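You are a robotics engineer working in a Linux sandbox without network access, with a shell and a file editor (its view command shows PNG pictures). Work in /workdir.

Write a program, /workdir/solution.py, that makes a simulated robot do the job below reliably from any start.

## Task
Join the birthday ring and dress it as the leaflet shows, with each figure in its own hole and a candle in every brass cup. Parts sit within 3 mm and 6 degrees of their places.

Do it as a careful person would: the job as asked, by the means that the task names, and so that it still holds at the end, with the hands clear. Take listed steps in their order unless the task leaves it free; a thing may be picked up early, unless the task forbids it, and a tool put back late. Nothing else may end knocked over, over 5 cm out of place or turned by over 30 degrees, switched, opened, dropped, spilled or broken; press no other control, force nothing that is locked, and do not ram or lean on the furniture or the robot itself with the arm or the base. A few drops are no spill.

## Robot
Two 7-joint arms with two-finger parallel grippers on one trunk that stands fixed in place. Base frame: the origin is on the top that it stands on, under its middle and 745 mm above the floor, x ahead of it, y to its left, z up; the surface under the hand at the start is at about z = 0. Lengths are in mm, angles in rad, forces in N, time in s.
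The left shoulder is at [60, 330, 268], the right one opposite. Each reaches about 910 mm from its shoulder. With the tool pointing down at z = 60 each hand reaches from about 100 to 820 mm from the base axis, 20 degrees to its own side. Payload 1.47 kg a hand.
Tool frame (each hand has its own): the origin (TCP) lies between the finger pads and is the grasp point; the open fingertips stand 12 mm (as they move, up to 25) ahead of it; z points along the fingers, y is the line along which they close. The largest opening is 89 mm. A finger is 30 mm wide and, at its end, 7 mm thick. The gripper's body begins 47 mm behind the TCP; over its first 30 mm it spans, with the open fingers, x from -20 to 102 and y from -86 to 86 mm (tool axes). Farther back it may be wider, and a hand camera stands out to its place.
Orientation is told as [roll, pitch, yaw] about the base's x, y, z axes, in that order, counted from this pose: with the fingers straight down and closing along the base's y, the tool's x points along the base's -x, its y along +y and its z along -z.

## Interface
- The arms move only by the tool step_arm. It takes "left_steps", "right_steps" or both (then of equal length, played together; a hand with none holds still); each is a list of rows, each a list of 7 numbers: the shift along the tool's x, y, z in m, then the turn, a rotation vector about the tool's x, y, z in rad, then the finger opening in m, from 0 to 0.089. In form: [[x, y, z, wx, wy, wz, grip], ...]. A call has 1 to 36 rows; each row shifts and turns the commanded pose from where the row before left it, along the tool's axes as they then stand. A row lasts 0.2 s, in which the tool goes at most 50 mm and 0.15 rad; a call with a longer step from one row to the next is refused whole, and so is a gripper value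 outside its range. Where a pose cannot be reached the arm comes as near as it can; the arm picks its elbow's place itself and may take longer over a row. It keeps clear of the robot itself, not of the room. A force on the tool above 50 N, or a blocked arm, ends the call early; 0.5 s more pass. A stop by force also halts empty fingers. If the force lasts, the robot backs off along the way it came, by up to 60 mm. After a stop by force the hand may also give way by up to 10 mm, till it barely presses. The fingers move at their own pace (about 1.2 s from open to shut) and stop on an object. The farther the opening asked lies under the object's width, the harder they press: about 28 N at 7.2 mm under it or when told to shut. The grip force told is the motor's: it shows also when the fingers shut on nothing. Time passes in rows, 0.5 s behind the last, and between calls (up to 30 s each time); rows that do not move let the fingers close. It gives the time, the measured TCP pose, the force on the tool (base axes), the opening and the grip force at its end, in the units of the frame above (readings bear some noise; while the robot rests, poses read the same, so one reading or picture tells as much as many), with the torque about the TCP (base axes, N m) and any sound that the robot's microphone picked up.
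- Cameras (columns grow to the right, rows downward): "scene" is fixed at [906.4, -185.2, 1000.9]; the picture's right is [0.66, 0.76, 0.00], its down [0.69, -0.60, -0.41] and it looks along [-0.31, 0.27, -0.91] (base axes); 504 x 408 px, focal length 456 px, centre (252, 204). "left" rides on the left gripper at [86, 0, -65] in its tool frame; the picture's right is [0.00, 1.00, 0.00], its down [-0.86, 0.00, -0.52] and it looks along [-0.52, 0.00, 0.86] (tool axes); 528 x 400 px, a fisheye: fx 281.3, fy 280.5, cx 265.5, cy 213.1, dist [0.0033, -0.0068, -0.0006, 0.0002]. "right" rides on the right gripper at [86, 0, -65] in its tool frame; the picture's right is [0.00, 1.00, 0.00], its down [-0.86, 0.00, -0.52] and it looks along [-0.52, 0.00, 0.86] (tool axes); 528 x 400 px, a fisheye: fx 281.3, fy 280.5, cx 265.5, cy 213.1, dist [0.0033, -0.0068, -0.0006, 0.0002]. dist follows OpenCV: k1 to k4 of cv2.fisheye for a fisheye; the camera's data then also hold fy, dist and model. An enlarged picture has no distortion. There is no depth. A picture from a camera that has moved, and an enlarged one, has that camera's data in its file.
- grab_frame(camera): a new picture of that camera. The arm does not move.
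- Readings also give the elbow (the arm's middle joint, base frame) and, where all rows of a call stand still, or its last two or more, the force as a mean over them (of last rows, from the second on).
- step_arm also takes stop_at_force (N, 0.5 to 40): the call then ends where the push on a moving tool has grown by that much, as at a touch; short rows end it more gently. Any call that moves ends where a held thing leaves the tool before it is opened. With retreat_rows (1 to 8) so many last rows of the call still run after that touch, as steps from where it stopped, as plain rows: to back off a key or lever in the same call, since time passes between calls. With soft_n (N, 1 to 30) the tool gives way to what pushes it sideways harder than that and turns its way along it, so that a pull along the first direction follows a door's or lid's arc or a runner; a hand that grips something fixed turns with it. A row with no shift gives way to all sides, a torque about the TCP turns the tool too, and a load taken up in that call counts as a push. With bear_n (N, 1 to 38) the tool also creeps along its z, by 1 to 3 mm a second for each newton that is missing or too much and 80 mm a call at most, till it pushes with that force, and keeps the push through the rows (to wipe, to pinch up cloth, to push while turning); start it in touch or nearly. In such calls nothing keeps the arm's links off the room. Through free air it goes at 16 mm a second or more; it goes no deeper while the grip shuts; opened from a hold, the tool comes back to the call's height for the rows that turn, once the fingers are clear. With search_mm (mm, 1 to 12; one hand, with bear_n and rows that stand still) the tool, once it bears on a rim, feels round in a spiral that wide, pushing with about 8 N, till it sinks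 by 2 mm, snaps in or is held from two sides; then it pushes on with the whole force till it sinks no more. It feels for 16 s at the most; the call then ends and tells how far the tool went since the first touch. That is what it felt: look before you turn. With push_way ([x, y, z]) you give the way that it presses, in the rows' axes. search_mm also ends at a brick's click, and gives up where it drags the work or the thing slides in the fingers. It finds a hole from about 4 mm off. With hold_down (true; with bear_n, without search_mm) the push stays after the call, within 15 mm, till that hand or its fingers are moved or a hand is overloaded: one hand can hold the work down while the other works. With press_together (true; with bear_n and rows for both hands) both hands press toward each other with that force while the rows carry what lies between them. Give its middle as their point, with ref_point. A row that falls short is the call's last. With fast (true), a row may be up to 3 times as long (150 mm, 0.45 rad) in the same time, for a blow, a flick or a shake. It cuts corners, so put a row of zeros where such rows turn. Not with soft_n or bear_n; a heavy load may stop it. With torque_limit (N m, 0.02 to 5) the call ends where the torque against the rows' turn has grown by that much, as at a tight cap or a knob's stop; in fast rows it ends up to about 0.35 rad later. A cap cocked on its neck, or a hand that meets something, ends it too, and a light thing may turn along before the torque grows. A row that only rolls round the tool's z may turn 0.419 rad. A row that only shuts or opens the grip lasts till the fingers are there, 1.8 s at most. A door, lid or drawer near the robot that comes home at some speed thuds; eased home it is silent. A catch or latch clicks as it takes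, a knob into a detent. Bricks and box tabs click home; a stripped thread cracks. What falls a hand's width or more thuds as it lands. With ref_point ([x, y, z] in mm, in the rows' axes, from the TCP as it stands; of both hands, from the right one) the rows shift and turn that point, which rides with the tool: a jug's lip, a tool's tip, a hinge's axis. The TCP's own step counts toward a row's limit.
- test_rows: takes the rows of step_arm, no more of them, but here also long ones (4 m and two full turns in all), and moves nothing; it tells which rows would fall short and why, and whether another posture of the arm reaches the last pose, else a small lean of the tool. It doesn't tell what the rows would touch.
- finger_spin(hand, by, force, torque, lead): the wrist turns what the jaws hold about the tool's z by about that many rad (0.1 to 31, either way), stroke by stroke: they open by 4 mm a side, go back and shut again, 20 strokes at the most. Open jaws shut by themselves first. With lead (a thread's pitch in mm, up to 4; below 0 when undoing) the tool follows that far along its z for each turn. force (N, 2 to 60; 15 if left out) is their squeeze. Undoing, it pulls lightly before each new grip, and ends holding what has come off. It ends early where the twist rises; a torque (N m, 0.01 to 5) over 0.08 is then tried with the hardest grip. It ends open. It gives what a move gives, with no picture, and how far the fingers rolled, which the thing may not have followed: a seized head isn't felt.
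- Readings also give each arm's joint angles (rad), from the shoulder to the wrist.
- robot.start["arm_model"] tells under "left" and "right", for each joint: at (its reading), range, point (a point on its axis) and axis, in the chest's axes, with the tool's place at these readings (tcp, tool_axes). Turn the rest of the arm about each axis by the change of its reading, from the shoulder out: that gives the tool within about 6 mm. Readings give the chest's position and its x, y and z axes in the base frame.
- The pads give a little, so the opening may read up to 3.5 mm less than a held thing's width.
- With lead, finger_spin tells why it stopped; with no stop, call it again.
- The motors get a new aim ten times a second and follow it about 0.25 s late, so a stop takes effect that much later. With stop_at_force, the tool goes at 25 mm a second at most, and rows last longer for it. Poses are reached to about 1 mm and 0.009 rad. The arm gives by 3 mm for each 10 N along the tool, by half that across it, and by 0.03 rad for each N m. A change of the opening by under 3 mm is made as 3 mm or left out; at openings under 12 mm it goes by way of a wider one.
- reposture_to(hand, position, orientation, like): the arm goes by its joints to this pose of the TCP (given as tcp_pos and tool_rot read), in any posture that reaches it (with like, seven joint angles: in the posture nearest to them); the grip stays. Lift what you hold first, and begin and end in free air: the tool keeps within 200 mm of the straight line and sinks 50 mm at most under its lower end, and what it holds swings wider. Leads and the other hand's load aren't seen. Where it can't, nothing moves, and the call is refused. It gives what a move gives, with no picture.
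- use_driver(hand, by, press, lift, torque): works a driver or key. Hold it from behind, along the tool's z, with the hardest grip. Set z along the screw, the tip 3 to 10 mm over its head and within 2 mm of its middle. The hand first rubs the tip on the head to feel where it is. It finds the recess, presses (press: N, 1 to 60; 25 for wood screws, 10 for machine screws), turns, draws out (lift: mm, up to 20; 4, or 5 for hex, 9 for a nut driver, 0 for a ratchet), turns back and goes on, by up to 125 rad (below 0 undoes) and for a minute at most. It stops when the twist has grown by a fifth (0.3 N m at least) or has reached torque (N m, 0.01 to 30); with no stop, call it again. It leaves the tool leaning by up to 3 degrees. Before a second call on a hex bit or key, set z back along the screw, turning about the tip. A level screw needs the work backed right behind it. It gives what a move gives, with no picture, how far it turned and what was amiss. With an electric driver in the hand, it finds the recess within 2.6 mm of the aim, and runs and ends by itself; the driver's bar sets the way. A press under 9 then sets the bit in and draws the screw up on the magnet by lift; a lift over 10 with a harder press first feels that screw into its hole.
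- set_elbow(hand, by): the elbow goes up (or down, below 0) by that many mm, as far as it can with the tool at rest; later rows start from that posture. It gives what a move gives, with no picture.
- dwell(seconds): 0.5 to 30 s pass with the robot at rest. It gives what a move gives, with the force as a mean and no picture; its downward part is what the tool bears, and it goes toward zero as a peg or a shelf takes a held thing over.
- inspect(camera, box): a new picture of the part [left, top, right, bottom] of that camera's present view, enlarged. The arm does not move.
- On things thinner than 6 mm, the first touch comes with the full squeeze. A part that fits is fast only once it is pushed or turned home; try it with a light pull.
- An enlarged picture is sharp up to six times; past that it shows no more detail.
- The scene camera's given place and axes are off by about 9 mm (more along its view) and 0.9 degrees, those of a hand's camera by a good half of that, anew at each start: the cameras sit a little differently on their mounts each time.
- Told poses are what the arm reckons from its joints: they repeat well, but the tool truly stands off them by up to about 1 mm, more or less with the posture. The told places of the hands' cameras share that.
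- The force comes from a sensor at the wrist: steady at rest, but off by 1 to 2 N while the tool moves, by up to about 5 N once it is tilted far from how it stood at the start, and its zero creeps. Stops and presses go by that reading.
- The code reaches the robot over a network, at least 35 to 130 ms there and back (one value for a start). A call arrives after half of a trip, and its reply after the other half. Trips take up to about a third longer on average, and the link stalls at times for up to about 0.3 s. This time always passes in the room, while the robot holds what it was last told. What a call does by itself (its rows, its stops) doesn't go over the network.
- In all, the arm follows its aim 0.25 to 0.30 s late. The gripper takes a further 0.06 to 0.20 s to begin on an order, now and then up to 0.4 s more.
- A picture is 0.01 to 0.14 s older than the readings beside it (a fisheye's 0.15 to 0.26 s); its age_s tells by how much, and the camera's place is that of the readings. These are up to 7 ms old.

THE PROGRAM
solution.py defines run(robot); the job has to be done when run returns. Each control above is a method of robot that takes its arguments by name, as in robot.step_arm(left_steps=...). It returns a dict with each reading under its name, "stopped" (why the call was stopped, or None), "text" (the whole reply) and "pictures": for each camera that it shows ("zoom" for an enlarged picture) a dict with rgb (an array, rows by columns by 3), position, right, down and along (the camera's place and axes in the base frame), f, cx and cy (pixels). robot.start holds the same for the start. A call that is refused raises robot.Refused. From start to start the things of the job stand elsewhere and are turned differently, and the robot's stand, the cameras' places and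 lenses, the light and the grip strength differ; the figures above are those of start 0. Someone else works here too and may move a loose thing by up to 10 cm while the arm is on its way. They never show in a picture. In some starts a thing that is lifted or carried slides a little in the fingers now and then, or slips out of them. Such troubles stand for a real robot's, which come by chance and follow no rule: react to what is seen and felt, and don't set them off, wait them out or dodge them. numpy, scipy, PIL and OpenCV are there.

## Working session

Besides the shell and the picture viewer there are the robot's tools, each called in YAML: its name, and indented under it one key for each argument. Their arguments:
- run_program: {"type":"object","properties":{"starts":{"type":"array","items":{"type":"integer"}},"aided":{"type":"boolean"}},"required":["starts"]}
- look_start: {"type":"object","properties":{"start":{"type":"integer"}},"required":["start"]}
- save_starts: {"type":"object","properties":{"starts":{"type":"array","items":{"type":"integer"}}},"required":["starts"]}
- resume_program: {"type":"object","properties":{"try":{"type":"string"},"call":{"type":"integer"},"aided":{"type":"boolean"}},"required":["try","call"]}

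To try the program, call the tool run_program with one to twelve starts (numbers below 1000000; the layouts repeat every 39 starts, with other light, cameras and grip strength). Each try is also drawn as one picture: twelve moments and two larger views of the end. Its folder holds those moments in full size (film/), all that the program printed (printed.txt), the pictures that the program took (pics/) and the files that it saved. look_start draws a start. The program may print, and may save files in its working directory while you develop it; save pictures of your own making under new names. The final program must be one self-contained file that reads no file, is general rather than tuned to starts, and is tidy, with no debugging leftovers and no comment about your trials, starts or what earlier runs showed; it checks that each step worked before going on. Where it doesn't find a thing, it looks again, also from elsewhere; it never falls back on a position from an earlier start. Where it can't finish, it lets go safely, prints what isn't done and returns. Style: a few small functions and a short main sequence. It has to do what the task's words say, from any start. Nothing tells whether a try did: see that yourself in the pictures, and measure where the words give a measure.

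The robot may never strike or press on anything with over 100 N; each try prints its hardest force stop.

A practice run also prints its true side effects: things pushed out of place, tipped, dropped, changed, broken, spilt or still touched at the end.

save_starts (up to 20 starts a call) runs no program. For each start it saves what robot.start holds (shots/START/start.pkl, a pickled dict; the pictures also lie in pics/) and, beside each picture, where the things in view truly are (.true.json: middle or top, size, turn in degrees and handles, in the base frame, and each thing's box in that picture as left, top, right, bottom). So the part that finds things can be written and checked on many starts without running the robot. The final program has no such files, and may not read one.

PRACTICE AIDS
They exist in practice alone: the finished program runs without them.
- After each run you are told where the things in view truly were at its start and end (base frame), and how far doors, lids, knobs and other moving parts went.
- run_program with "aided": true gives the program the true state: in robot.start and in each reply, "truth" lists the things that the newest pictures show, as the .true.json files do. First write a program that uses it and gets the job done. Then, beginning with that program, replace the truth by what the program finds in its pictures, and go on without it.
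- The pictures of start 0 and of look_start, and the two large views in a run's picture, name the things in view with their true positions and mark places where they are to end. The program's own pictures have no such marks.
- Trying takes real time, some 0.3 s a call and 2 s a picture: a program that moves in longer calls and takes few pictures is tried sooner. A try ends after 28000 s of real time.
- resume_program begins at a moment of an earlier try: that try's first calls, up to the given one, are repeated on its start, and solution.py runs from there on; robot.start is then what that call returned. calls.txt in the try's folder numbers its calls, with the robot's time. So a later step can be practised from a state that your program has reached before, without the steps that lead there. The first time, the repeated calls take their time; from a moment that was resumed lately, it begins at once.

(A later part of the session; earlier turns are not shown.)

View /workdir/tmp/a.png

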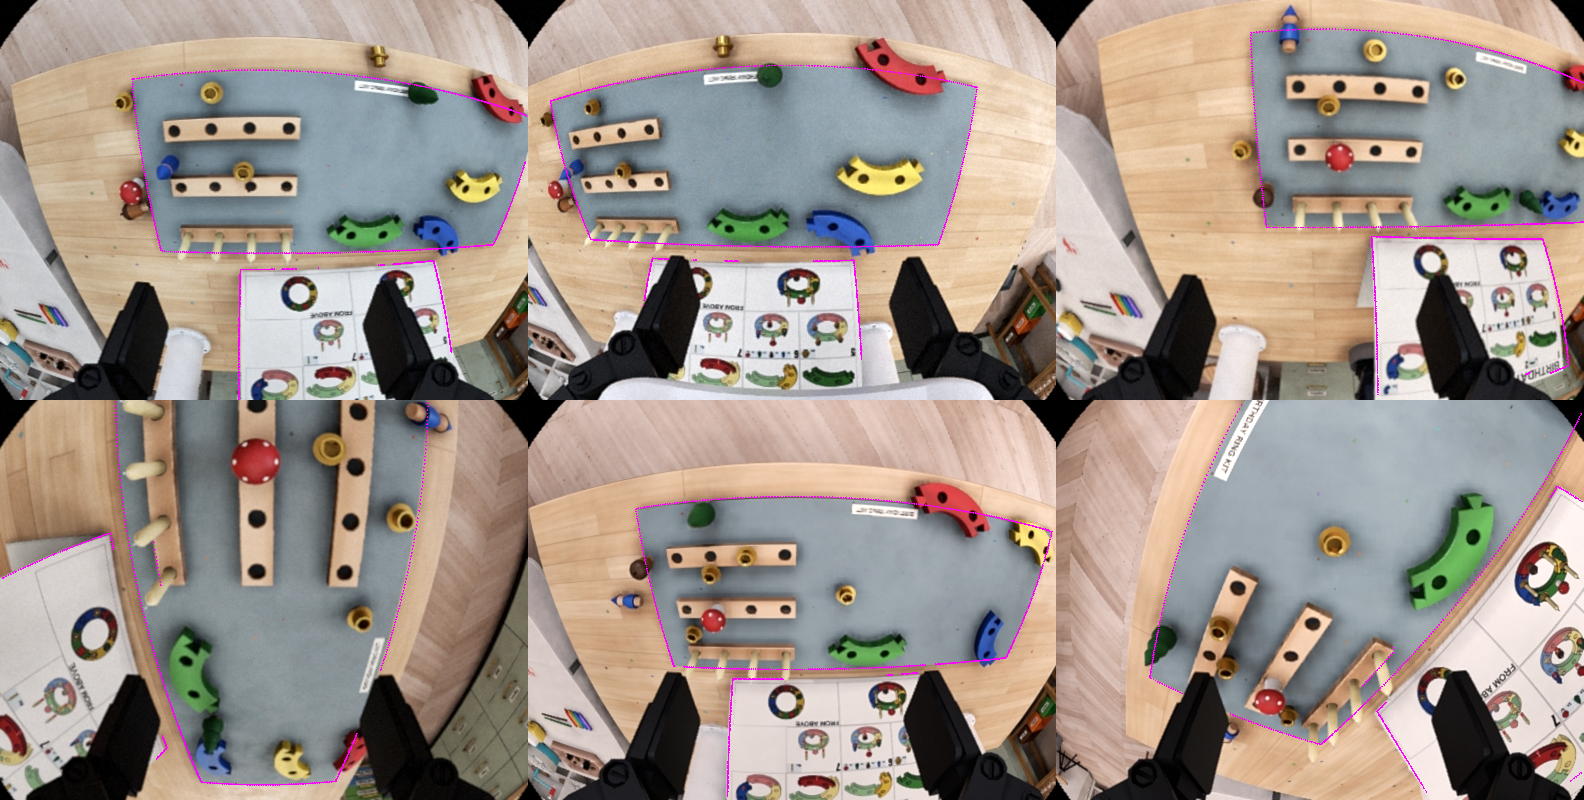

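```bash
cd /workdir && cat build.sh && wc -l src/* && cat src/a_model.py
```

```text
#!/bin/bash
cd /workdir; cat src/[a-z]_*.py $1 > solution.py
  181 src/a_model.py
  203 src/b_hand.py
  213 src/c_see.py
   77 src/d_find.py
  674 total
"""Join the birthday ring and dress it as its leaflet shows.

The hand cameras fit models of the parts to their pictures; a height map made
from those fits keeps the hands clear. Lengths are in mm, poses are 4 x 4
matrices in the base frame, and most helpers also take stacks of poses.
"""
from functools import cached_property, lru_cache
from itertools import product

import cv2
import numpy as np
from numpy.linalg import inv, norm
from scipy.spatial import ConvexHull
from scipy.spatial.transform import Rotation

rng = np.random.default_rng(0)


class Setback(Exception):
    """A step did not go as it should have."""


# ---------------------------------------------------------------- geometry

def twist(vector):
    """The pose for a shift (first three numbers) and a rotation vector."""
    vector = np.asarray(vector, float)
    pose = np.zeros(vector.shape[:-1] + (4, 4))
    turns = Rotation.from_rotvec(vector[..., 3:].reshape(-1, 3)).as_matrix()
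    pose[..., :3, :3] = turns.reshape(vector.shape[:-1] + (3, 3))
    pose[..., :3, 3] = vector[..., :3]
    pose[..., 3, 3] = 1
    return pose


def untwist(pose):
    turns = Rotation.from_matrix(pose[..., :3, :3].reshape(-1, 3, 3)).as_rotvec()
    return np.concatenate([pose[..., :3, 3], turns.reshape(pose.shape[:-2] + (3,))], -1)


def shift(x=0, y=0, z=0):
    return twist(np.stack(np.broadcast_arrays(x, y, z, 0, 0, 0), -1))


def turn(x=0, y=0, z=0):
    """A turn about one axis, in degrees."""
    return twist(np.radians(np.stack(np.broadcast_arrays(0, 0, 0, x, y, z), -1)))


def apply(pose, points):
    return points @ pose[..., :3, :3].swapaxes(-1, -2) + pose[..., None, :3, 3]


def unit(vector):
    return vector / (norm(vector, axis=-1, keepdims=True) + 1e-9)


def swing(old, new):
    """The twist that turns one direction into another by the shortest way."""
    axis = np.cross(old, new)
    angle = np.arctan2(norm(axis, axis=-1), (old * new).sum(-1))
    return np.concatenate([0 * axis, unit(axis) * angle[..., None]], -1)


def tilt(pose):
    """Degrees between the pose's z axis and the vertical."""
    return np.degrees(np.arccos(np.clip(pose[..., 2, 2], -1, 1)))


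def heading(pose):
    """Degrees by which the pose is turned about z."""
    return np.degrees(np.arctan2(-pose[..., 0, 1], pose[..., 1, 1]))


def grid(*axes):
    return np.array(list(product(*axes)), float)


def circle(radius, z, count=32):
    angle = np.arange(count) * 2 * np.pi / count
    return np.c_[radius * np.cos(angle), radius * np.sin(angle), np.full(count, z)]


# ------------------------------------------------------------------ the kit

class Shape:
    """A body made of convex pieces, each a paint and its corner points.

    rims are the edges of its holes. It is gripped across `width`, at one of
    the frames `holds`, whose y axis is the line along which the fingers close.
    """

    def __init__(self, pieces, rims=(), holds=(), width=0, is_round=False):
        self.pieces, self.rims = pieces, rims
        self.holds, self.width, self.is_round = holds, width, is_round
        self.corners = np.vstack([corners for _, corners in pieces])
        self.breaks = np.cumsum([len(corners) for _, corners in pieces])[:-1]
        self.middle = (self.corners.min(0) + self.corners.max(0)) / 2
        self.radius = norm(self.corners - self.middle, axis=1).max()
        painted = [piece for piece in pieces if piece[0] not in ("wood", "stem")]
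        self.paints = {paint for paint, _ in painted}
        self.cloud = scatter([corners for _, corners in painted], 160)


def scatter(pieces, count):
    """Points spread evenly over convex pieces, just under their surface."""
    hulls = [ConvexHull(corners) for corners in pieces]
    faces = np.vstack([hull.points[hull.simplices] - .7 * hull.equations[:, None, :3] for hull in hulls])
    areas = norm(np.cross(faces[:, 1] - faces[:, 0], faces[:, 2] - faces[:, 0]), axis=1)
    chosen = np.searchsorted(areas.cumsum(), (np.arange(count) + .5) * areas.sum() / count)
    return np.einsum("nk,nkd->nd", rng.dirichlet([1] * 3, count), faces[chosen])


def turned(grip_height, width, *sections, rims=()):
    """A round part from (paint, height, radius, height, radius, ...) sections."""
    pieces = [(paint, np.vstack([circle(r, z) for z, r in np.reshape(profile, (-1, 2))]))
              for paint, *profile in sections]
    return Shape(pieces, rims, [shift(z=grip_height)], width, is_round=True)


def quarter(paint):
    """A ring quarter; its origin is under the middle of its arc, x points outward."""
    def spot(radius, angle, along=0):
        return apply(turn(z=angle), np.array([[radius, along, 0.]]))[0, :2] - [RING_RADIUS, 0]

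    def prism(outline, chamfer=1.2):
        return np.array([[*corner, z] for corner in outline for z in (chamfer, 20 - chamfer)])

    angles = np.linspace(-33, 45, 14)
    pieces = [np.vstack([prism([spot(r, t) for r in (58, 100) for t in (a, (a + b) / 2, b)]),
                         prism([spot(r, t) for r in (59.2, 98.8) for t in (a, min(b, 44))], 0)])
              for a, b in zip(angles, angles[1:])]
    inner, outer = spot(69.1, -45, 12.3), spot(88.9, -45, 12.3)
    pieces += [prism([spot(73, 45), spot(85, 45), spot(88.4, 45, 12), spot(69.6, 45, 12)]),
               prism([spot(58, -45), spot(72.8, -45), inner, spot(58, -33)]),
               prism([spot(85.2, -45), outer] + [spot(100, t) for t in (-45, -41, -37, -33)]),
               prism([spot(58, -33), inner, outer, spot(100, -33)])]
    rims = [apply(around(angle), circle(8.25, 18.8, 24)) for angle in (-22.5, 22.5)]
    holds = [around(angle) @ shift(-1, 0, 12) @ turn(z=side) for angle in (0, -12, 12) for side in (-90, 90)]
    return Shape([(paint, corners) for corners in pieces], rims, holds, 44)


def around(angle):
    """From a quarter's origin, so many degrees on round the ring."""
    return shift(-RING_RADIUS) @ turn(z=angle) @ shift(RING_RADIUS)


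RING_RADIUS = 79
BOARD_TOP, RACK_TOP = 9, 23
PEG = (0, 7, 1, 8, 12, 8)
SHAPES = {
    "board": Shape([("grey", grid((-155, 155), (-370, 370), (0, BOARD_TOP)))]
                   + [("wood", grid((x - half, x + half), (129, 321), (BOARD_TOP, RACK_TOP)))
                      for x, half in ((-105, 14), (-15, 16), (75, 16))]),
    "leaflet": Shape([("paper", apply(turn(y=-27), grid((-2, 0), (-210, 210), (z, z + 14.85))))
                      for z in np.arange(20) * 14.85]),
    **{paint: quarter(paint) for paint in ("green", "yellow", "red", "blue")},
    "toadstool": turned(43, 37, ("wood", *PEG), ("stem", 12, 10.8, 15, 10.8, 38, 8.8),
                        ("red", 38, 17, 41, 18.6, 45, 18.6, 53, 14, 57, 7, 58, 1)),
    "fir": turned(19, 33, ("wood", *PEG), ("green", 12, 16.5, 22, 16.5, 36, 10),
                  ("green", 36, 13.7, 39, 13.7, 52, 7), ("green", 52, 9.7, 55, 9.7, 70, 1)),
    "gnome": turned(22, 25, ("wood", *PEG), ("blue", 12, 12.6, 26, 12.6, 39, 7.5),
                    ("wood", 39, 7, 42.5, 9.7, 49, 9.7), ("blue", 49, 11.2, 72, 1)),
    "acorn": turned(40, 30, ("wood", *PEG), ("brown", 12, 9.5, 19, 13, 37, 13.5),
                    ("brown", 37, 15, 44, 15, 49.5, 11, 51.5, 2), ("brown", 51, 2.2, 59, 1.8)),
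    "cup": turned(23, 19.5, ("brass", *PEG), ("brass", 12, 12.5, 14.5, 14.5), ("brass", 14.5, 9.7, 28.5, 9.7)),
    "candle": turned(52, 12, ("wax", 0, 6, 68, 6, 75, 1.7)),
}


class Thing:
    """A thing on the table. One that sits in a quarter moves with it."""

    def __init__(self, kind):
        self.kind, self.shape = kind, SHAPES[kind]
        self.pose = None
        self.seat = None

    @property
    def middle(self):
        return apply(self.pose, self.shape.middle[None])[0]
```

```bash
cd /workdir && cat src/b_hand.py
```

```text
# ------------------------------------------------------- the hand and the arm

DOWN = turn(y=180)
CAMERA = shift(86.3, 0, -64.8) @ turn(y=-31.13) @ turn(z=90)
OPEN = 89
UPRIGHT = [-.4, .15, 0, 1.6, 0, 1.4, -.4]


def fingertip(gap):
    """How far the fingertips stand ahead of the TCP at this opening."""
    return 25 - (gap / 2 - 7) ** 2 / 108


def finger_boxes(gap):
    """Pads, backs and links of both fingers, as x, y and z ranges in the tool frame."""
    sizes = [(16, 7, 0, 40), (8, 14, 8, 46), (14, 20, 38, 56), (9, 35, 50, 68), (9, 48, 60, 90)]
    tip = fingertip(gap)
    return [((-half, half), sorted((side * gap / 2, side * (gap / 2 + thick))), (tip - back, tip - front))
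            for half, thick, front, back in sizes for side in (-1, 1)]


BODY_BOXES = [((-25, 25), (-52, 52), (-85, -47)), ((-38, 38), (-52, 52), (-150, -85)),
              ((-38, 38), (-38, 38), (-290, -150)), ((-56, -33), (-17, 17), (-122, -82)),
              ((73, 103), (-14, 14), (-86, -55)), ((37, 90), (-10, 10), (-130, -75))]


@lru_cache(None)
def hand_points(gap, margin):
    """Points on the hand's surface, grown by a margin (but hardly so at the fingertips)."""
    points = []
    for box, extra in [(box, 0) for box in finger_boxes(gap)] + [(box, 3) for box in BODY_BOXES]:
        low, high = np.transpose(box) + [[-margin - extra], [margin + extra]]
        high[2] = min(high[2], fingertip(gap) + 2)
        step = 6 if high[2] > 0 else 18 if high[2] < -120 else 11
        block = grid(*[np.linspace(a, b, int((b - a) / step) + 2) for a, b in zip(low, high)])
        points.append(block[((block == low) | (block == high)).any(1)])
    return np.vstack(points)


class Heights:
    """The height of whatever stands on the table, in cells of 1 mm."""
    CORNER = np.array([-100, -800])

    def __init__(self, things, floor=0):
        self.top = np.full((1600, 1100), floor, np.float32)
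        pieces = [apply(thing.pose, corners) for thing in things for _, corners in thing.shape.pieces]
        for corners in sorted(pieces, key=lambda corners: corners[:, 2].max()):
            outline = cv2.convexHull(np.rint(corners[:, :2] - self.CORNER).astype(np.int32))
            cv2.fillConvexPoly(self.top, outline, max(corners[:, 2].max(), floor))
        self.top = cv2.dilate(self.top, np.ones((3, 3), np.uint8))

    def under(self, points):
        cell = np.rint(points[..., :2] - self.CORNER).astype(int)
        return self.top[cell[..., 1].clip(0, 1599), cell[..., 0].clip(0, 1099)]

    def clearance(self, points):
        """The least height of each set of points over what stands under them."""
        return (points[..., 2] - self.under(points)).min(-1)


def sweep(start, goals, long_way, steps):
    """Straight paths to the goals, on which the tool rolls the short or the long way round."""
    share = np.linspace(0, 1, steps + 1)[:, None, None]
    swings = swing(start[:3, 2], goals[:, :3, 2])
    rolls = heading(inv(twist(swings) @ start) @ goals)
    rolls -= long_way * np.copysign(360, rolls)
    paths = twist(share * swings) @ start @ turn(z=share[..., 0] * rolls)
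    paths[..., :3, 3] = start[:3, 3] + share * (goals[:, :3, 3] - start[:3, 3])
    return paths


class Arm:
    """One arm: its readings, its kinematics and its moves."""

    def __init__(self, robot, side):
        self.robot, self.side = robot, side
        self.reading = robot.start
        self.lens = robot.start["pictures"][side]
        self.mount = np.eye(4)
        self.grey = None
        self.grip = OPEN
        self.load = None
        model = robot.start["arm_model"][side]
        chest = np.array(robot.start["chest position"])
        self.zero, self.limits = np.array(model["at"]), np.array(model["range"])
        self.pivots, self.axes = np.array(model["point"]) + chest, unit(np.array(model["axis"]))
        self.tool = shift(*(model["tcp"] + chest))
        self.tool[:3, :3] = Rotation.from_matrix(np.transpose(model["tool_axes"])).as_matrix()
        self.home = shift(540, np.sign(self.pivots[0, 1]) * 520, 340) @ turn(z=180) @ DOWN

    def read(self, name):
        return np.array(self.reading[f"{self.side}_{name}"])

    @property
    def pose(self):
        turned_by = Rotation.from_euler("xyz", self.read("tool_rot")).as_rotvec()
        return twist([*self.read("tcp_pos"), *turned_by]) @ DOWN

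    def chain(self, joints):
        """Tool poses, joint places and joint axes for rows of joint angles."""
        links = twist(np.pad((joints - self.zero)[..., None] * self.axes, ((0, 0), (0, 0), (3, 0))))
        links[..., :3, 3] = self.pivots - np.einsum("njab,jb->nja", links[..., :3, :3], self.pivots)
        for i in range(1, 7):
            links[:, i] = links[:, i - 1] @ links[:, i]
        pivots = np.einsum("njab,jb->nja", links[..., :3, :3], self.pivots) + links[..., :3, 3]
        return links[:, 6] @ self.tool, pivots, np.einsum("njab,jb->nja", links[..., :3, :3], self.axes)

    def follow(self, paths, margin):
        """Foresee how the joints follow the paths: their effort (inf if they can't) and their places."""
        joints = np.tile(self.read("joint angles"), (paths.shape[1], 1))
        effort, places = np.zeros(len(joints)), []
        low, high = (self.limits + [.06, -.06]).T
        low[3] = .45
        for poses in [*paths, paths[-1]]:
            tool, pivots, axes = self.chain(joints)
            error = np.c_[(poses - tool)[:, :3, 3] / 300, untwist(poses @ inv(tool))[:, 3:]]
            jacobian = np.concatenate([np.cross(axes, tool[:, None, :3, 3] - pivots) / 300, axes], 2)
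            square = jacobian.swapaxes(1, 2) @ jacobian + 1e-4 * np.eye(6)
            step = (jacobian @ np.linalg.solve(square, error[..., None]))[..., 0].clip(-.5, .5)
            joints = joints + step
            beyond = (joints < low) & (step < 0) | (joints > high) & (step > 0)
            effort += np.where((beyond & (abs(step) > .01)).any(1), np.inf, abs(step).max(1))
            places.append(pivots)
        cramped = ((joints < low + margin) | (joints > high - margin)).any(1)
        return np.where(cramped | (norm(error, axis=1) > .03), np.inf, effort), np.array(places)

    def efforts(self, goals, heights, margin=.3):
        """The joints' effort to get to each goal, the short way round and the long way."""
        long_way = np.repeat([0, 1], len(goals))
        effort, places = self.follow(sweep(self.pose, np.r_[goals, goals], long_way, 24), margin)
        return np.where(heights.clearance(link_points(places[-1])) < 0, np.inf, effort).reshape(2, -1)

    def may_reach(self, goals):
        wrists = apply(goals, np.array([[0, 0, -247.]]))[..., 0, :]
        return norm(wrists - self.pivots[0], axis=-1) < 715

    def step(self, rows, **guard):
        self.reading = self.robot.step_arm(**{f"{self.side}_steps": rows}, **guard)
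        return self.reading["stopped"]

    def move(self, way, pace=40, **guard):
        """Go through the poses in straight lines, `pace` mm a row; tells why it stopped, if it did."""
        aims = []
        for here, there in zip([self.pose, *way], way):
            change = untwist(inv(here) @ there)
            count = int(max(norm(change[:3]) / pace, norm(change[3:]) / .125)) + 1
            aims += list(here @ twist(np.linspace(0, 1, count + 1)[1:, None] * change))
        for first in range(0, len(aims), 36):
            poses = np.array([self.pose, *aims[first:first + 36]])
            steps = untwist(inv(poses[:-1]) @ poses[1:]) * [.001, .001, .001, 1, 1, 1]
            stopped = self.step([[*step, self.grip / 1000] for step in steps.tolist()], **guard)
            miss = untwist(inv(self.pose) @ poses[-1])
            if stopped or norm(miss[:3]) > 6 or norm(miss[3:]) > .024:
                return stopped or "it fell short"
        return None

    def hold_still(self, rows=1, **guard):
        return self.step([[0, 0, 0, 0, 0, 0, self.grip / 1000]] * rows, **guard)

    def set_grip(self, gap):
        self.grip = float(min(gap, OPEN))
        self.hold_still()

    def travel(self, goal, heights):
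        """Go to the goal: up as far as needed to pass over everything, across, and down."""
        start = self.pose
        long_way = self.efforts(goal[None], heights, margin=0).argmin()
        path = sweep(start, goal[None], long_way, 96)
        points = hand_points(int(max(self.read("finger_gap"), self.grip)), 10)
        if self.load:
            held = apply(self.load.held_at, self.load.shape.corners)
            points = np.vstack([points] + [held + 10 * step for step in np.r_[np.eye(3), -np.eye(3)]])
        lack = np.maximum(10 - heights.clearance(apply(path[:, 0], points)),
                          -heights.clearance(link_points(self.follow(path, 0)[1][1:, 0])))
        path[:, 0, 2, 3] = np.maximum(path[:, 0, 2, 3], (path[:, 0, 2, 3] + lack).max())
        if self.follow(path[::2], 0)[0] == np.inf:
            raise Setback(f"the {self.side} arm has no way there")
        rows = (norm(untwist(inv(path[0, 0]) @ path[1, 0]).reshape(2, 3), axis=1) / [40, .12]).max() * 96
        rise, *across = path[np.rint(np.linspace(0, 96, int(rows) + 2)).astype(int), 0]
        stopped = self.move([rise] * (1 + (rise[2, 3] > start[2, 3] + 5)) + across + [across[-1], goal], pace=43)
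        if stopped:
            raise Setback(f"the {self.side} hand did not get there: {stopped}")

    def rest(self, heights):
        """Go out of the other arm's way, and bring the elbow upright again."""
        if norm((self.pose - self.home)[:3, 3]) > 20:
            self.travel(self.home, heights)
        if abs(self.read("joint angles")[2]) > .4:
            try:
                self.reading = self.robot.reposture_to(hand=self.side, position=self.home[:3, 3].tolist(),
                                                       orientation=[0, 0, np.pi], like=UPRIGHT)
            except self.robot.Refused:
                self.reading = self.robot.set_elbow(hand=self.side, by=200)


def link_points(pivots):
    """Points on the underside of upper arm, forearm and wrist."""
    share = np.linspace(0, 1, 9)[:, None]
    lines = [pivots[:, None, a] * (1 - share) + pivots[:, None, b] * share for a, b in ((1, 3), (3, 5))]
    underside = np.r_[circle(55, -10, 8), circle(35, -48, 6), [[0, 0, -58]]]
    return (np.concatenate(lines, 1)[:, 2:, None] + underside).reshape(len(pivots), -1, 3)
```

```bash
cd /workdir && cat src/c_see.py src/d_find.py
```

```text
# ------------------------------------------------------------------ pictures

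# A colour is log(R / G), log(G * G / (R * B)) and log brightness, less the board's grey.
# Each paint has one or more shades, each with its mean and its spread.
SHADES = [
    ("grey", (0, 0, -.02), (.03, .03, .2)),
    ("paper", (.11, -.06, .36), (.03, .03, .16)),
    ("wood", (.33, -.04, -.4), (.07, .04, .46)),
    ("wood", (.25, -.02, .15), (.03, .03, .15)),
    ("wood", (.21, -.03, .32), (.03, .03, .15)),
    ("wax", (.26, .13, -.22), (.07, .09, .3)),
    ("wax", (.16, .13, .2), (.03, .04, .17)),
    ("green", (-.63, 1.3, -1.44), (.1, .17, .37)),
    ("green", (-.41, 1.03, -.31), (.07, .16, .24)),
    ("blue", (-.54, -.2, -1.14), (.1, .07, .34)),
    ("blue", (-.34, -.21, -.4), (.14, .05, .31)),
    ("red", (1.42, -1.36, -1.19), (.15, .15, .53)),
    ("red", (1.05, -1.03, -.4), (.12, .12, .22)),
    ("yellow", (.29, .89, -.95), (.05, .21, .41)),
    ("yellow", (.18, .51, .19), (.04, .14, .19)),
    ("brass", (.52, .58, -1.15), (.1, .15, .34)),
    ("brass", (.33, .36, -.37), (.09, .12, .39)),
    ("brown", (.59, -.11, -1.44), (.08, .09, .28)),
    ("brown", (.38, -.18, -.82), (.06, .04, .25)),
    ("black", (.16, -.08, -1.85), (.08, .07, .33)),
]
PALETTE_LOW, PALETTE_STEP, PALETTE_SIZE = np.float32([-1.1, -2, -2.7]), np.float32([.02, .02, .12]), (160, 200, 30)


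@lru_cache(None)
def palette():
    """For each paint, a table of how likely each colour is to be that paint."""
    colours, odds = PALETTE_LOW + PALETTE_STEP * np.indices(PALETTE_SIZE, np.float32).reshape(3, -1).T, {}
    for paint, mean, spread in SHADES:
        distance = (((colours - np.float32(mean)) / np.float32(spread)) ** 2).sum(1)
        odds[paint] = odds.get(paint, 0) + (1 + distance / 8) ** -5.5 / np.float32(np.prod(spread))
    total = sum(odds.values()) + np.float32(1e-3)
    return {paint: share / total for paint, share in odds.items()}


def project(lens, camera, points):
    """Pixels of points, for a pinhole or a fisheye camera."""
    local = (points - camera[:3, 3]) @ camera[:3, :3]
    if "dist" in lens:
        off_axis = np.hypot(local[..., 0], local[..., 1]) + 1e-9
        angle = np.arctan2(off_axis, local[..., 2])
        scale = angle * (1 + angle ** 2 * np.polyval(lens["dist"][::-1], angle ** 2)) / off_axis
    else:
        scale = 1 / np.maximum(local[..., 2], 10)
    return local[..., :2] * scale[..., None] * [lens["f"], lens.get("fy", lens["f"])] + [lens["cx"] - .5, lens["cy"] - .5]


def sample(image, pixels, outside=0.):
    """The image at rows and columns of pixel places."""
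    return cv2.remap(image, pixels.astype(np.float32), None, cv2.INTER_LINEAR, borderValue=[outside] * 3)


def fill(size, outlines, values, ground=0):
    """An image of the convex hulls of pixel sets, each filled with its value, the highest on top."""
    image = np.full(size, ground, np.float32)
    for i in np.argsort(values):
        cv2.fillConvexPoly(image, cv2.convexHull(np.int32(16 * outlines[i] + .5)), float(values[i]), shift=4)
    return image


class View:
    """A picture from a hand camera."""

    def __init__(self, picture, arm):
        self.lens, self.arm = picture, arm
        self.told = shift(*picture["position"])
        self.told[:3, :3] = Rotation.from_matrix(np.c_[picture["right"], picture["down"], picture["along"]]).as_matrix()
        self.tool, self.gap, self.load = arm.pose, arm.read("finger_gap"), arm.load
        red, green, blue = np.log(picture["rgb"].astype(np.float32) + 8).transpose(2, 0, 1)
        self.colour = np.dstack([red - green, 2 * green - red - blue, (red + green + blue) / 3])
        self.size = red.shape

    @property
    def camera(self):
        return self.told @ self.arm.mount

    @cached_property
    def shades(self):
        """Each pixel's place in the palette."""
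        cells = (cv2.GaussianBlur(self.colour, (0, 0), .6) - self.arm.grey - PALETTE_LOW) / PALETTE_STEP
        return np.ravel_multi_index(np.int32(cells + .5).transpose(2, 0, 1), PALETTE_SIZE, mode="clip")

    def pixels(self, points):
        return project(self.lens, self.camera, points)

    def shows(self, point):
        pixel = self.pixels(point)
        return (pixel > 5).all() and (pixel < np.array(self.size[::-1]) - 5).all()

    def scale(self, point):
        """Pixels to the mm at this point."""
        return self.lens["f"] / norm(self.camera[:3, 3] - point)

    def pieces(self, shape, pose):
        return np.split(self.pixels(apply(pose, shape.corners)), shape.breaks)


class Sight:
    """What one view shows of a thing, with the fingers and the other things allowed for."""
    UNSEEN = .4

    def __init__(self, view, thing, others):
        self.view, self.shape = view, thing.shape
        outlines, tops = [], []
        for other in others:
            for (paint, corners), outline in zip(other.shape.pieces, view.pieces(other.shape, other.pose)):
                outlines.append(outline)
                tops.append(999 if paint in self.shape.paints else (corners @ other.pose[2, :3]).max() + other.pose[2, 3])
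        if thing is not view.load:
            outlines += [view.pixels(apply(view.tool, grid(*box))) for box in finger_boxes(view.gap) + BODY_BOXES[:1]]
        self.cover = fill(view.size, outlines, tops + [999] * (len(outlines) - len(tops)), ground=-99)
        self.paint = sum(palette()[paint][view.shades] for paint in self.shape.paints)
        hidden = np.float32(self.UNSEEN) * (self.cover > RACK_TOP + 1)
        self.evidence = np.where(self.cover > 900, hidden, np.maximum(self.paint, hidden))

    def backing(self, poses):
        """For each pose, how much of the thing would lie on its own paint."""
        return sample(self.evidence, self.view.pixels(apply(poses, self.shape.cloud)), self.UNSEEN).mean(1)

    def outline(self, pose, spacing):
        """Points on the thing's visible edges, the way outward there, and which lie on a hole's rim."""
        shape, view = self.shape, self.view
        pieces = view.pieces(shape, pose)
        loops = [corners[cv2.convexHull(np.float32(pixels), returnPoints=False)[:, 0]]
                 for (_, corners), pixels in zip(shape.pieces, pieces)]
        first_rim = sum(map(len, loops))
        if unit((view.camera - pose)[:3, 3]) @ pose[:3, 2] > .4:
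            loops += [rim[::-1] for rim in shape.rims]
        starts = apply(pose, np.vstack(loops))
        ends = apply(pose, np.vstack([np.r_[loop[1:], loop[:1]] for loop in loops]))
        lengths = norm(ends - starts, axis=1) + 1e-9
        marks = np.arange(0, lengths.sum() - 1e-6, spacing)
        edge = np.searchsorted(lengths.cumsum(), marks)
        points = ends[edge] + (starts - ends)[edge] * ((lengths.cumsum()[edge] - marks) / lengths[edge])[:, None]
        outward = unit(view.pixels(ends) - view.pixels(starts))[edge] @ [[0, -1], [1, 0]]
        beside = view.pixels(points) + np.array([-2, 2.2])[:, None, None] * outward
        inside = sample(fill(view.size, pieces, [1] * len(pieces)), beside)[1] > .5
        keep = (sample(self.cover, beside, 999).max(0) < points[:, 2] + 1.5) & ((edge >= first_rim) | ~inside)
        return points[keep], outward[keep], edge[keep] >= first_rim

    def edges(self, pose, reach):
        """Match the outline to edges within `reach` mm: points, normals, pixels found and their weights."""
        scale = self.view.scale(apply(pose, self.shape.middle[None]))
        points, outward, on_rim = self.outline(pose, max(self.shape.radius / 40, 1.5 / scale))
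        if len(points) < 8:
            return None
        pixels, reach = self.view.pixels(points), max(reach * scale, 1.5)
        offsets = np.arange(-np.ceil(reach) - 1.5, np.ceil(reach) + 1.6, .5)
        lines = pixels[:, None] + offsets[:, None] * outward[:, None]
        colour, paint = sample(self.view.colour, lines), sample(self.paint, lines - outward[:, None])
        strength = norm((colour[:, 4:] - colour[:, :-4]) * [1, .7, .35], axis=2) * (.25 + .75 * paint[:, :-4])
        brightness = np.exp(colour[on_rim, :, 2] - self.view.arm.grey[2])
        strength[on_rim] = np.maximum(brightness[:, 4:] - brightness[:, :-4], 0)
        offsets, rows = offsets[2:-2], np.arange(len(points))
        best = (strength * np.exp(-.5 * (offsets / reach) ** 2)).argmax(1).clip(1, len(offsets) - 2)
        before, peak, after = strength[rows, best - 1], strength[rows, best], strength[rows, best + 1]
        found = offsets[best] + (.25 * (before - after) / np.minimum(before - 2 * peak + after, -1e-6)).clip(-.5, .5)
        return points, outward / scale, pixels + found[:, None] * outward, (peak / .12).clip(0, 1) ** 2


def fit(sights, pose, frame, leeway, reaches=(4, 3, 2, 1.3, .8), mount_leeway=()):
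    """Move the pose till its outlines lie on the edges in the pictures; gives it and how well they do.

    leeway is how freely it may shift and turn in `frame`. With mount_leeway the
    camera's seat on its hand is fitted, too.
    """
    arm, leeway = sights[0].view.arm, np.r_[leeway, mount_leeway]
    mount, change, fitted, support = arm.mount, np.zeros(len(leeway)), pose, 0

    def misses(change, matches):
        moved = frame @ twist(change[:6]) @ inv(frame) @ pose @ inv(fitted)
        if mount_leeway:
            arm.mount = mount @ twist(change[6:])
        return np.concatenate([((view.pixels(apply(moved, points)) - found) * normals).sum(1)
                               for view, (points, normals, found, _) in matches])

    for reach in reaches:
        matches = [(sight.view, match) for sight in sights if (match := sight.edges(fitted, reach))]
        if not matches:
            return pose, 0
        weights, miss = np.concatenate([match[3] for _, match in matches]), misses(change, matches)
        slope = np.array([(misses(change + nudge, matches) - miss) * 1e4 for nudge in np.eye(len(change)) * 1e-4])
        step = np.zeros(len(change))
        for _ in range(3):
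            weighted = slope * weights / (1 + ((miss + step @ slope) * 3 / reach) ** 2)
            step = -np.linalg.solve(weighted @ slope.T + np.diag(leeway ** -2.), weighted @ miss + change / leeway ** 2)
        change = change + step
        blur = np.concatenate([np.hypot(.35, .6 * norm(match[1], axis=1)) for _, match in matches])
        support = np.mean(weights * np.exp(-.5 * (misses(change, matches) / blur) ** 2))
        fitted = frame @ twist(change[:6]) @ inv(frame) @ pose
    return fitted, support


def climb(sights, poses, leeway):
    """Jog the most promising poses till their paint is best backed; the best come first."""
    def backing(poses):
        return sum(sight.backing(poses) for sight in sights)

    poses = poses[np.argsort(-backing(poses))[:20]]
    for size in np.geomspace(1, .15, 12):
        frames = centred(sights[0].shape, poses)
        jogs = twist(rng.normal(size=(8, len(poses), 6)) * leeway * size)
        tries = np.r_[poses[None], frames @ jogs @ inv(frames) @ poses]
        scores = backing(tries.reshape(-1, 4, 4)).reshape(9, -1)
        poses = tries[scores.argmax(0), np.arange(len(poses))]
    return poses[np.argsort(-scores.max(0))]


# ------------------------------------------------------------ finding things

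FLAT = np.array([1, 1, 1e-3, 1e-5, 1e-5, .02])
GOOD = .3


def centred(shape, poses):
    """Upright frames at the middles of a shape in these poses."""
    return shift(*np.moveaxis(apply(poses, shape.middle[None])[..., 0, :], -1, 0))


def quality(sights, pose, support):
    """How sure it is that the thing is there: its edges fit and its paint shows, from 0 to 1."""
    points, shown = apply(pose, sights[0].shape.cloud), []
    for sight in sights:
        pixels = sight.view.pixels(points)[None]
        shown += list(sample(sight.paint, pixels)[sample(sight.cover, pixels, 999) < points[:, 2]])
    return np.sqrt(support * np.mean(shown)) if len(shown) > 30 else 0


def refine(sights, pose):
    """Fit a part freely, but take it as standing straight where it nearly does."""
    shape = sights[0].shape
    sights = [sight for sight in sights if sight.view.shows(centred(shape, pose)[:3, 3])]
    if not sights:
        return pose, 0
    pose, support = fit(sights, pose, centred(shape, pose), [3, 3, 3, .15, .15, .15])
    if tilt(pose) < 100 / shape.radius:
        frame = centred(shape, pose)
        straight = frame @ twist(swing(pose[:3, 2], np.eye(3)[2])) @ inv(frame) @ pose
        straight, as_good = fit(sights, straight, frame, [2, 2, 2, 1e-5, 1e-5, .05], (1.3, .8))
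        if as_good > .95 * support:
            pose, support = straight, as_good
    return pose, quality(sights, pose, support)


def search_near(sights, spot, spread):
    """The best fit of a part about this spot, however it may stand or lie."""
    shape, count = sights[0].shape, 900
    sights = [sight for sight in sights if sight.view.shows(spot)]
    if not sights:
        return None, 0
    leans = (rng.uniform(0, 125, count) if shape.is_round else rng.normal(0, 12, count)) * (rng.random(count) < .7)
    poses = (shift(*rng.normal(spot, spread, (count, 3)).T) @ turn(z=rng.uniform(0, 360, count)) @ turn(y=leans)
             @ turn(z=rng.uniform(0, 360, count)) @ shift(*-rng.choice(shape.cloud, count).T))
    poses = climb(sights, poses, np.r_[[5] * 3, [8 / shape.radius] * 3])
    flipped = poses[0] @ shift(*shape.middle) @ turn(x=180) @ shift(*-shape.middle)
    distinct = [flipped] if shape.is_round else []
    axis = 2 if shape.is_round else 0
    for pose in poses:
        if len(distinct) < 5 and all(norm((pose - other)[:3, axis]) > .4 for other in distinct):
            distinct.append(pose)
    return max((refine(sights, pose) for pose in distinct), key=lambda found: found[1])


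def search(sights, board):
    """Look for a part all over the table."""
    spots = apply(board, grid(range(-300, 260, 5), range(-520, 520, 5), (13, 26, 48)))
    evidence = sum(sample(cv2.blur(sight.evidence, (5, 5)), sight.view.pixels(spots).reshape(-1, 3 * 208, 2),
                          Sight.UNSEEN) for sight in sights).ravel()
    best = None, 0
    for _ in range(4):
        spot = spots[evidence.argmax()]
        evidence[norm((spots - spot)[:, :2], axis=1) < 25] = 0
        best = max(best, search_near(sights, spot, 4), key=lambda found: found[1])
        if best[1] > .6:
            break
    return best


def search_flat(sights, poses):
    """The best fit of something large that stands flat on the table."""
    pose = climb(sights, poses, 2 * FLAT * [8, 8, 1, 1, 1, 1])[0]
    pose, support = fit(sights, pose, centred(sights[0].shape, pose), 5 * FLAT, (16, 10, 6, 4, 3))
    return pose, quality(sights, pose, support)
```

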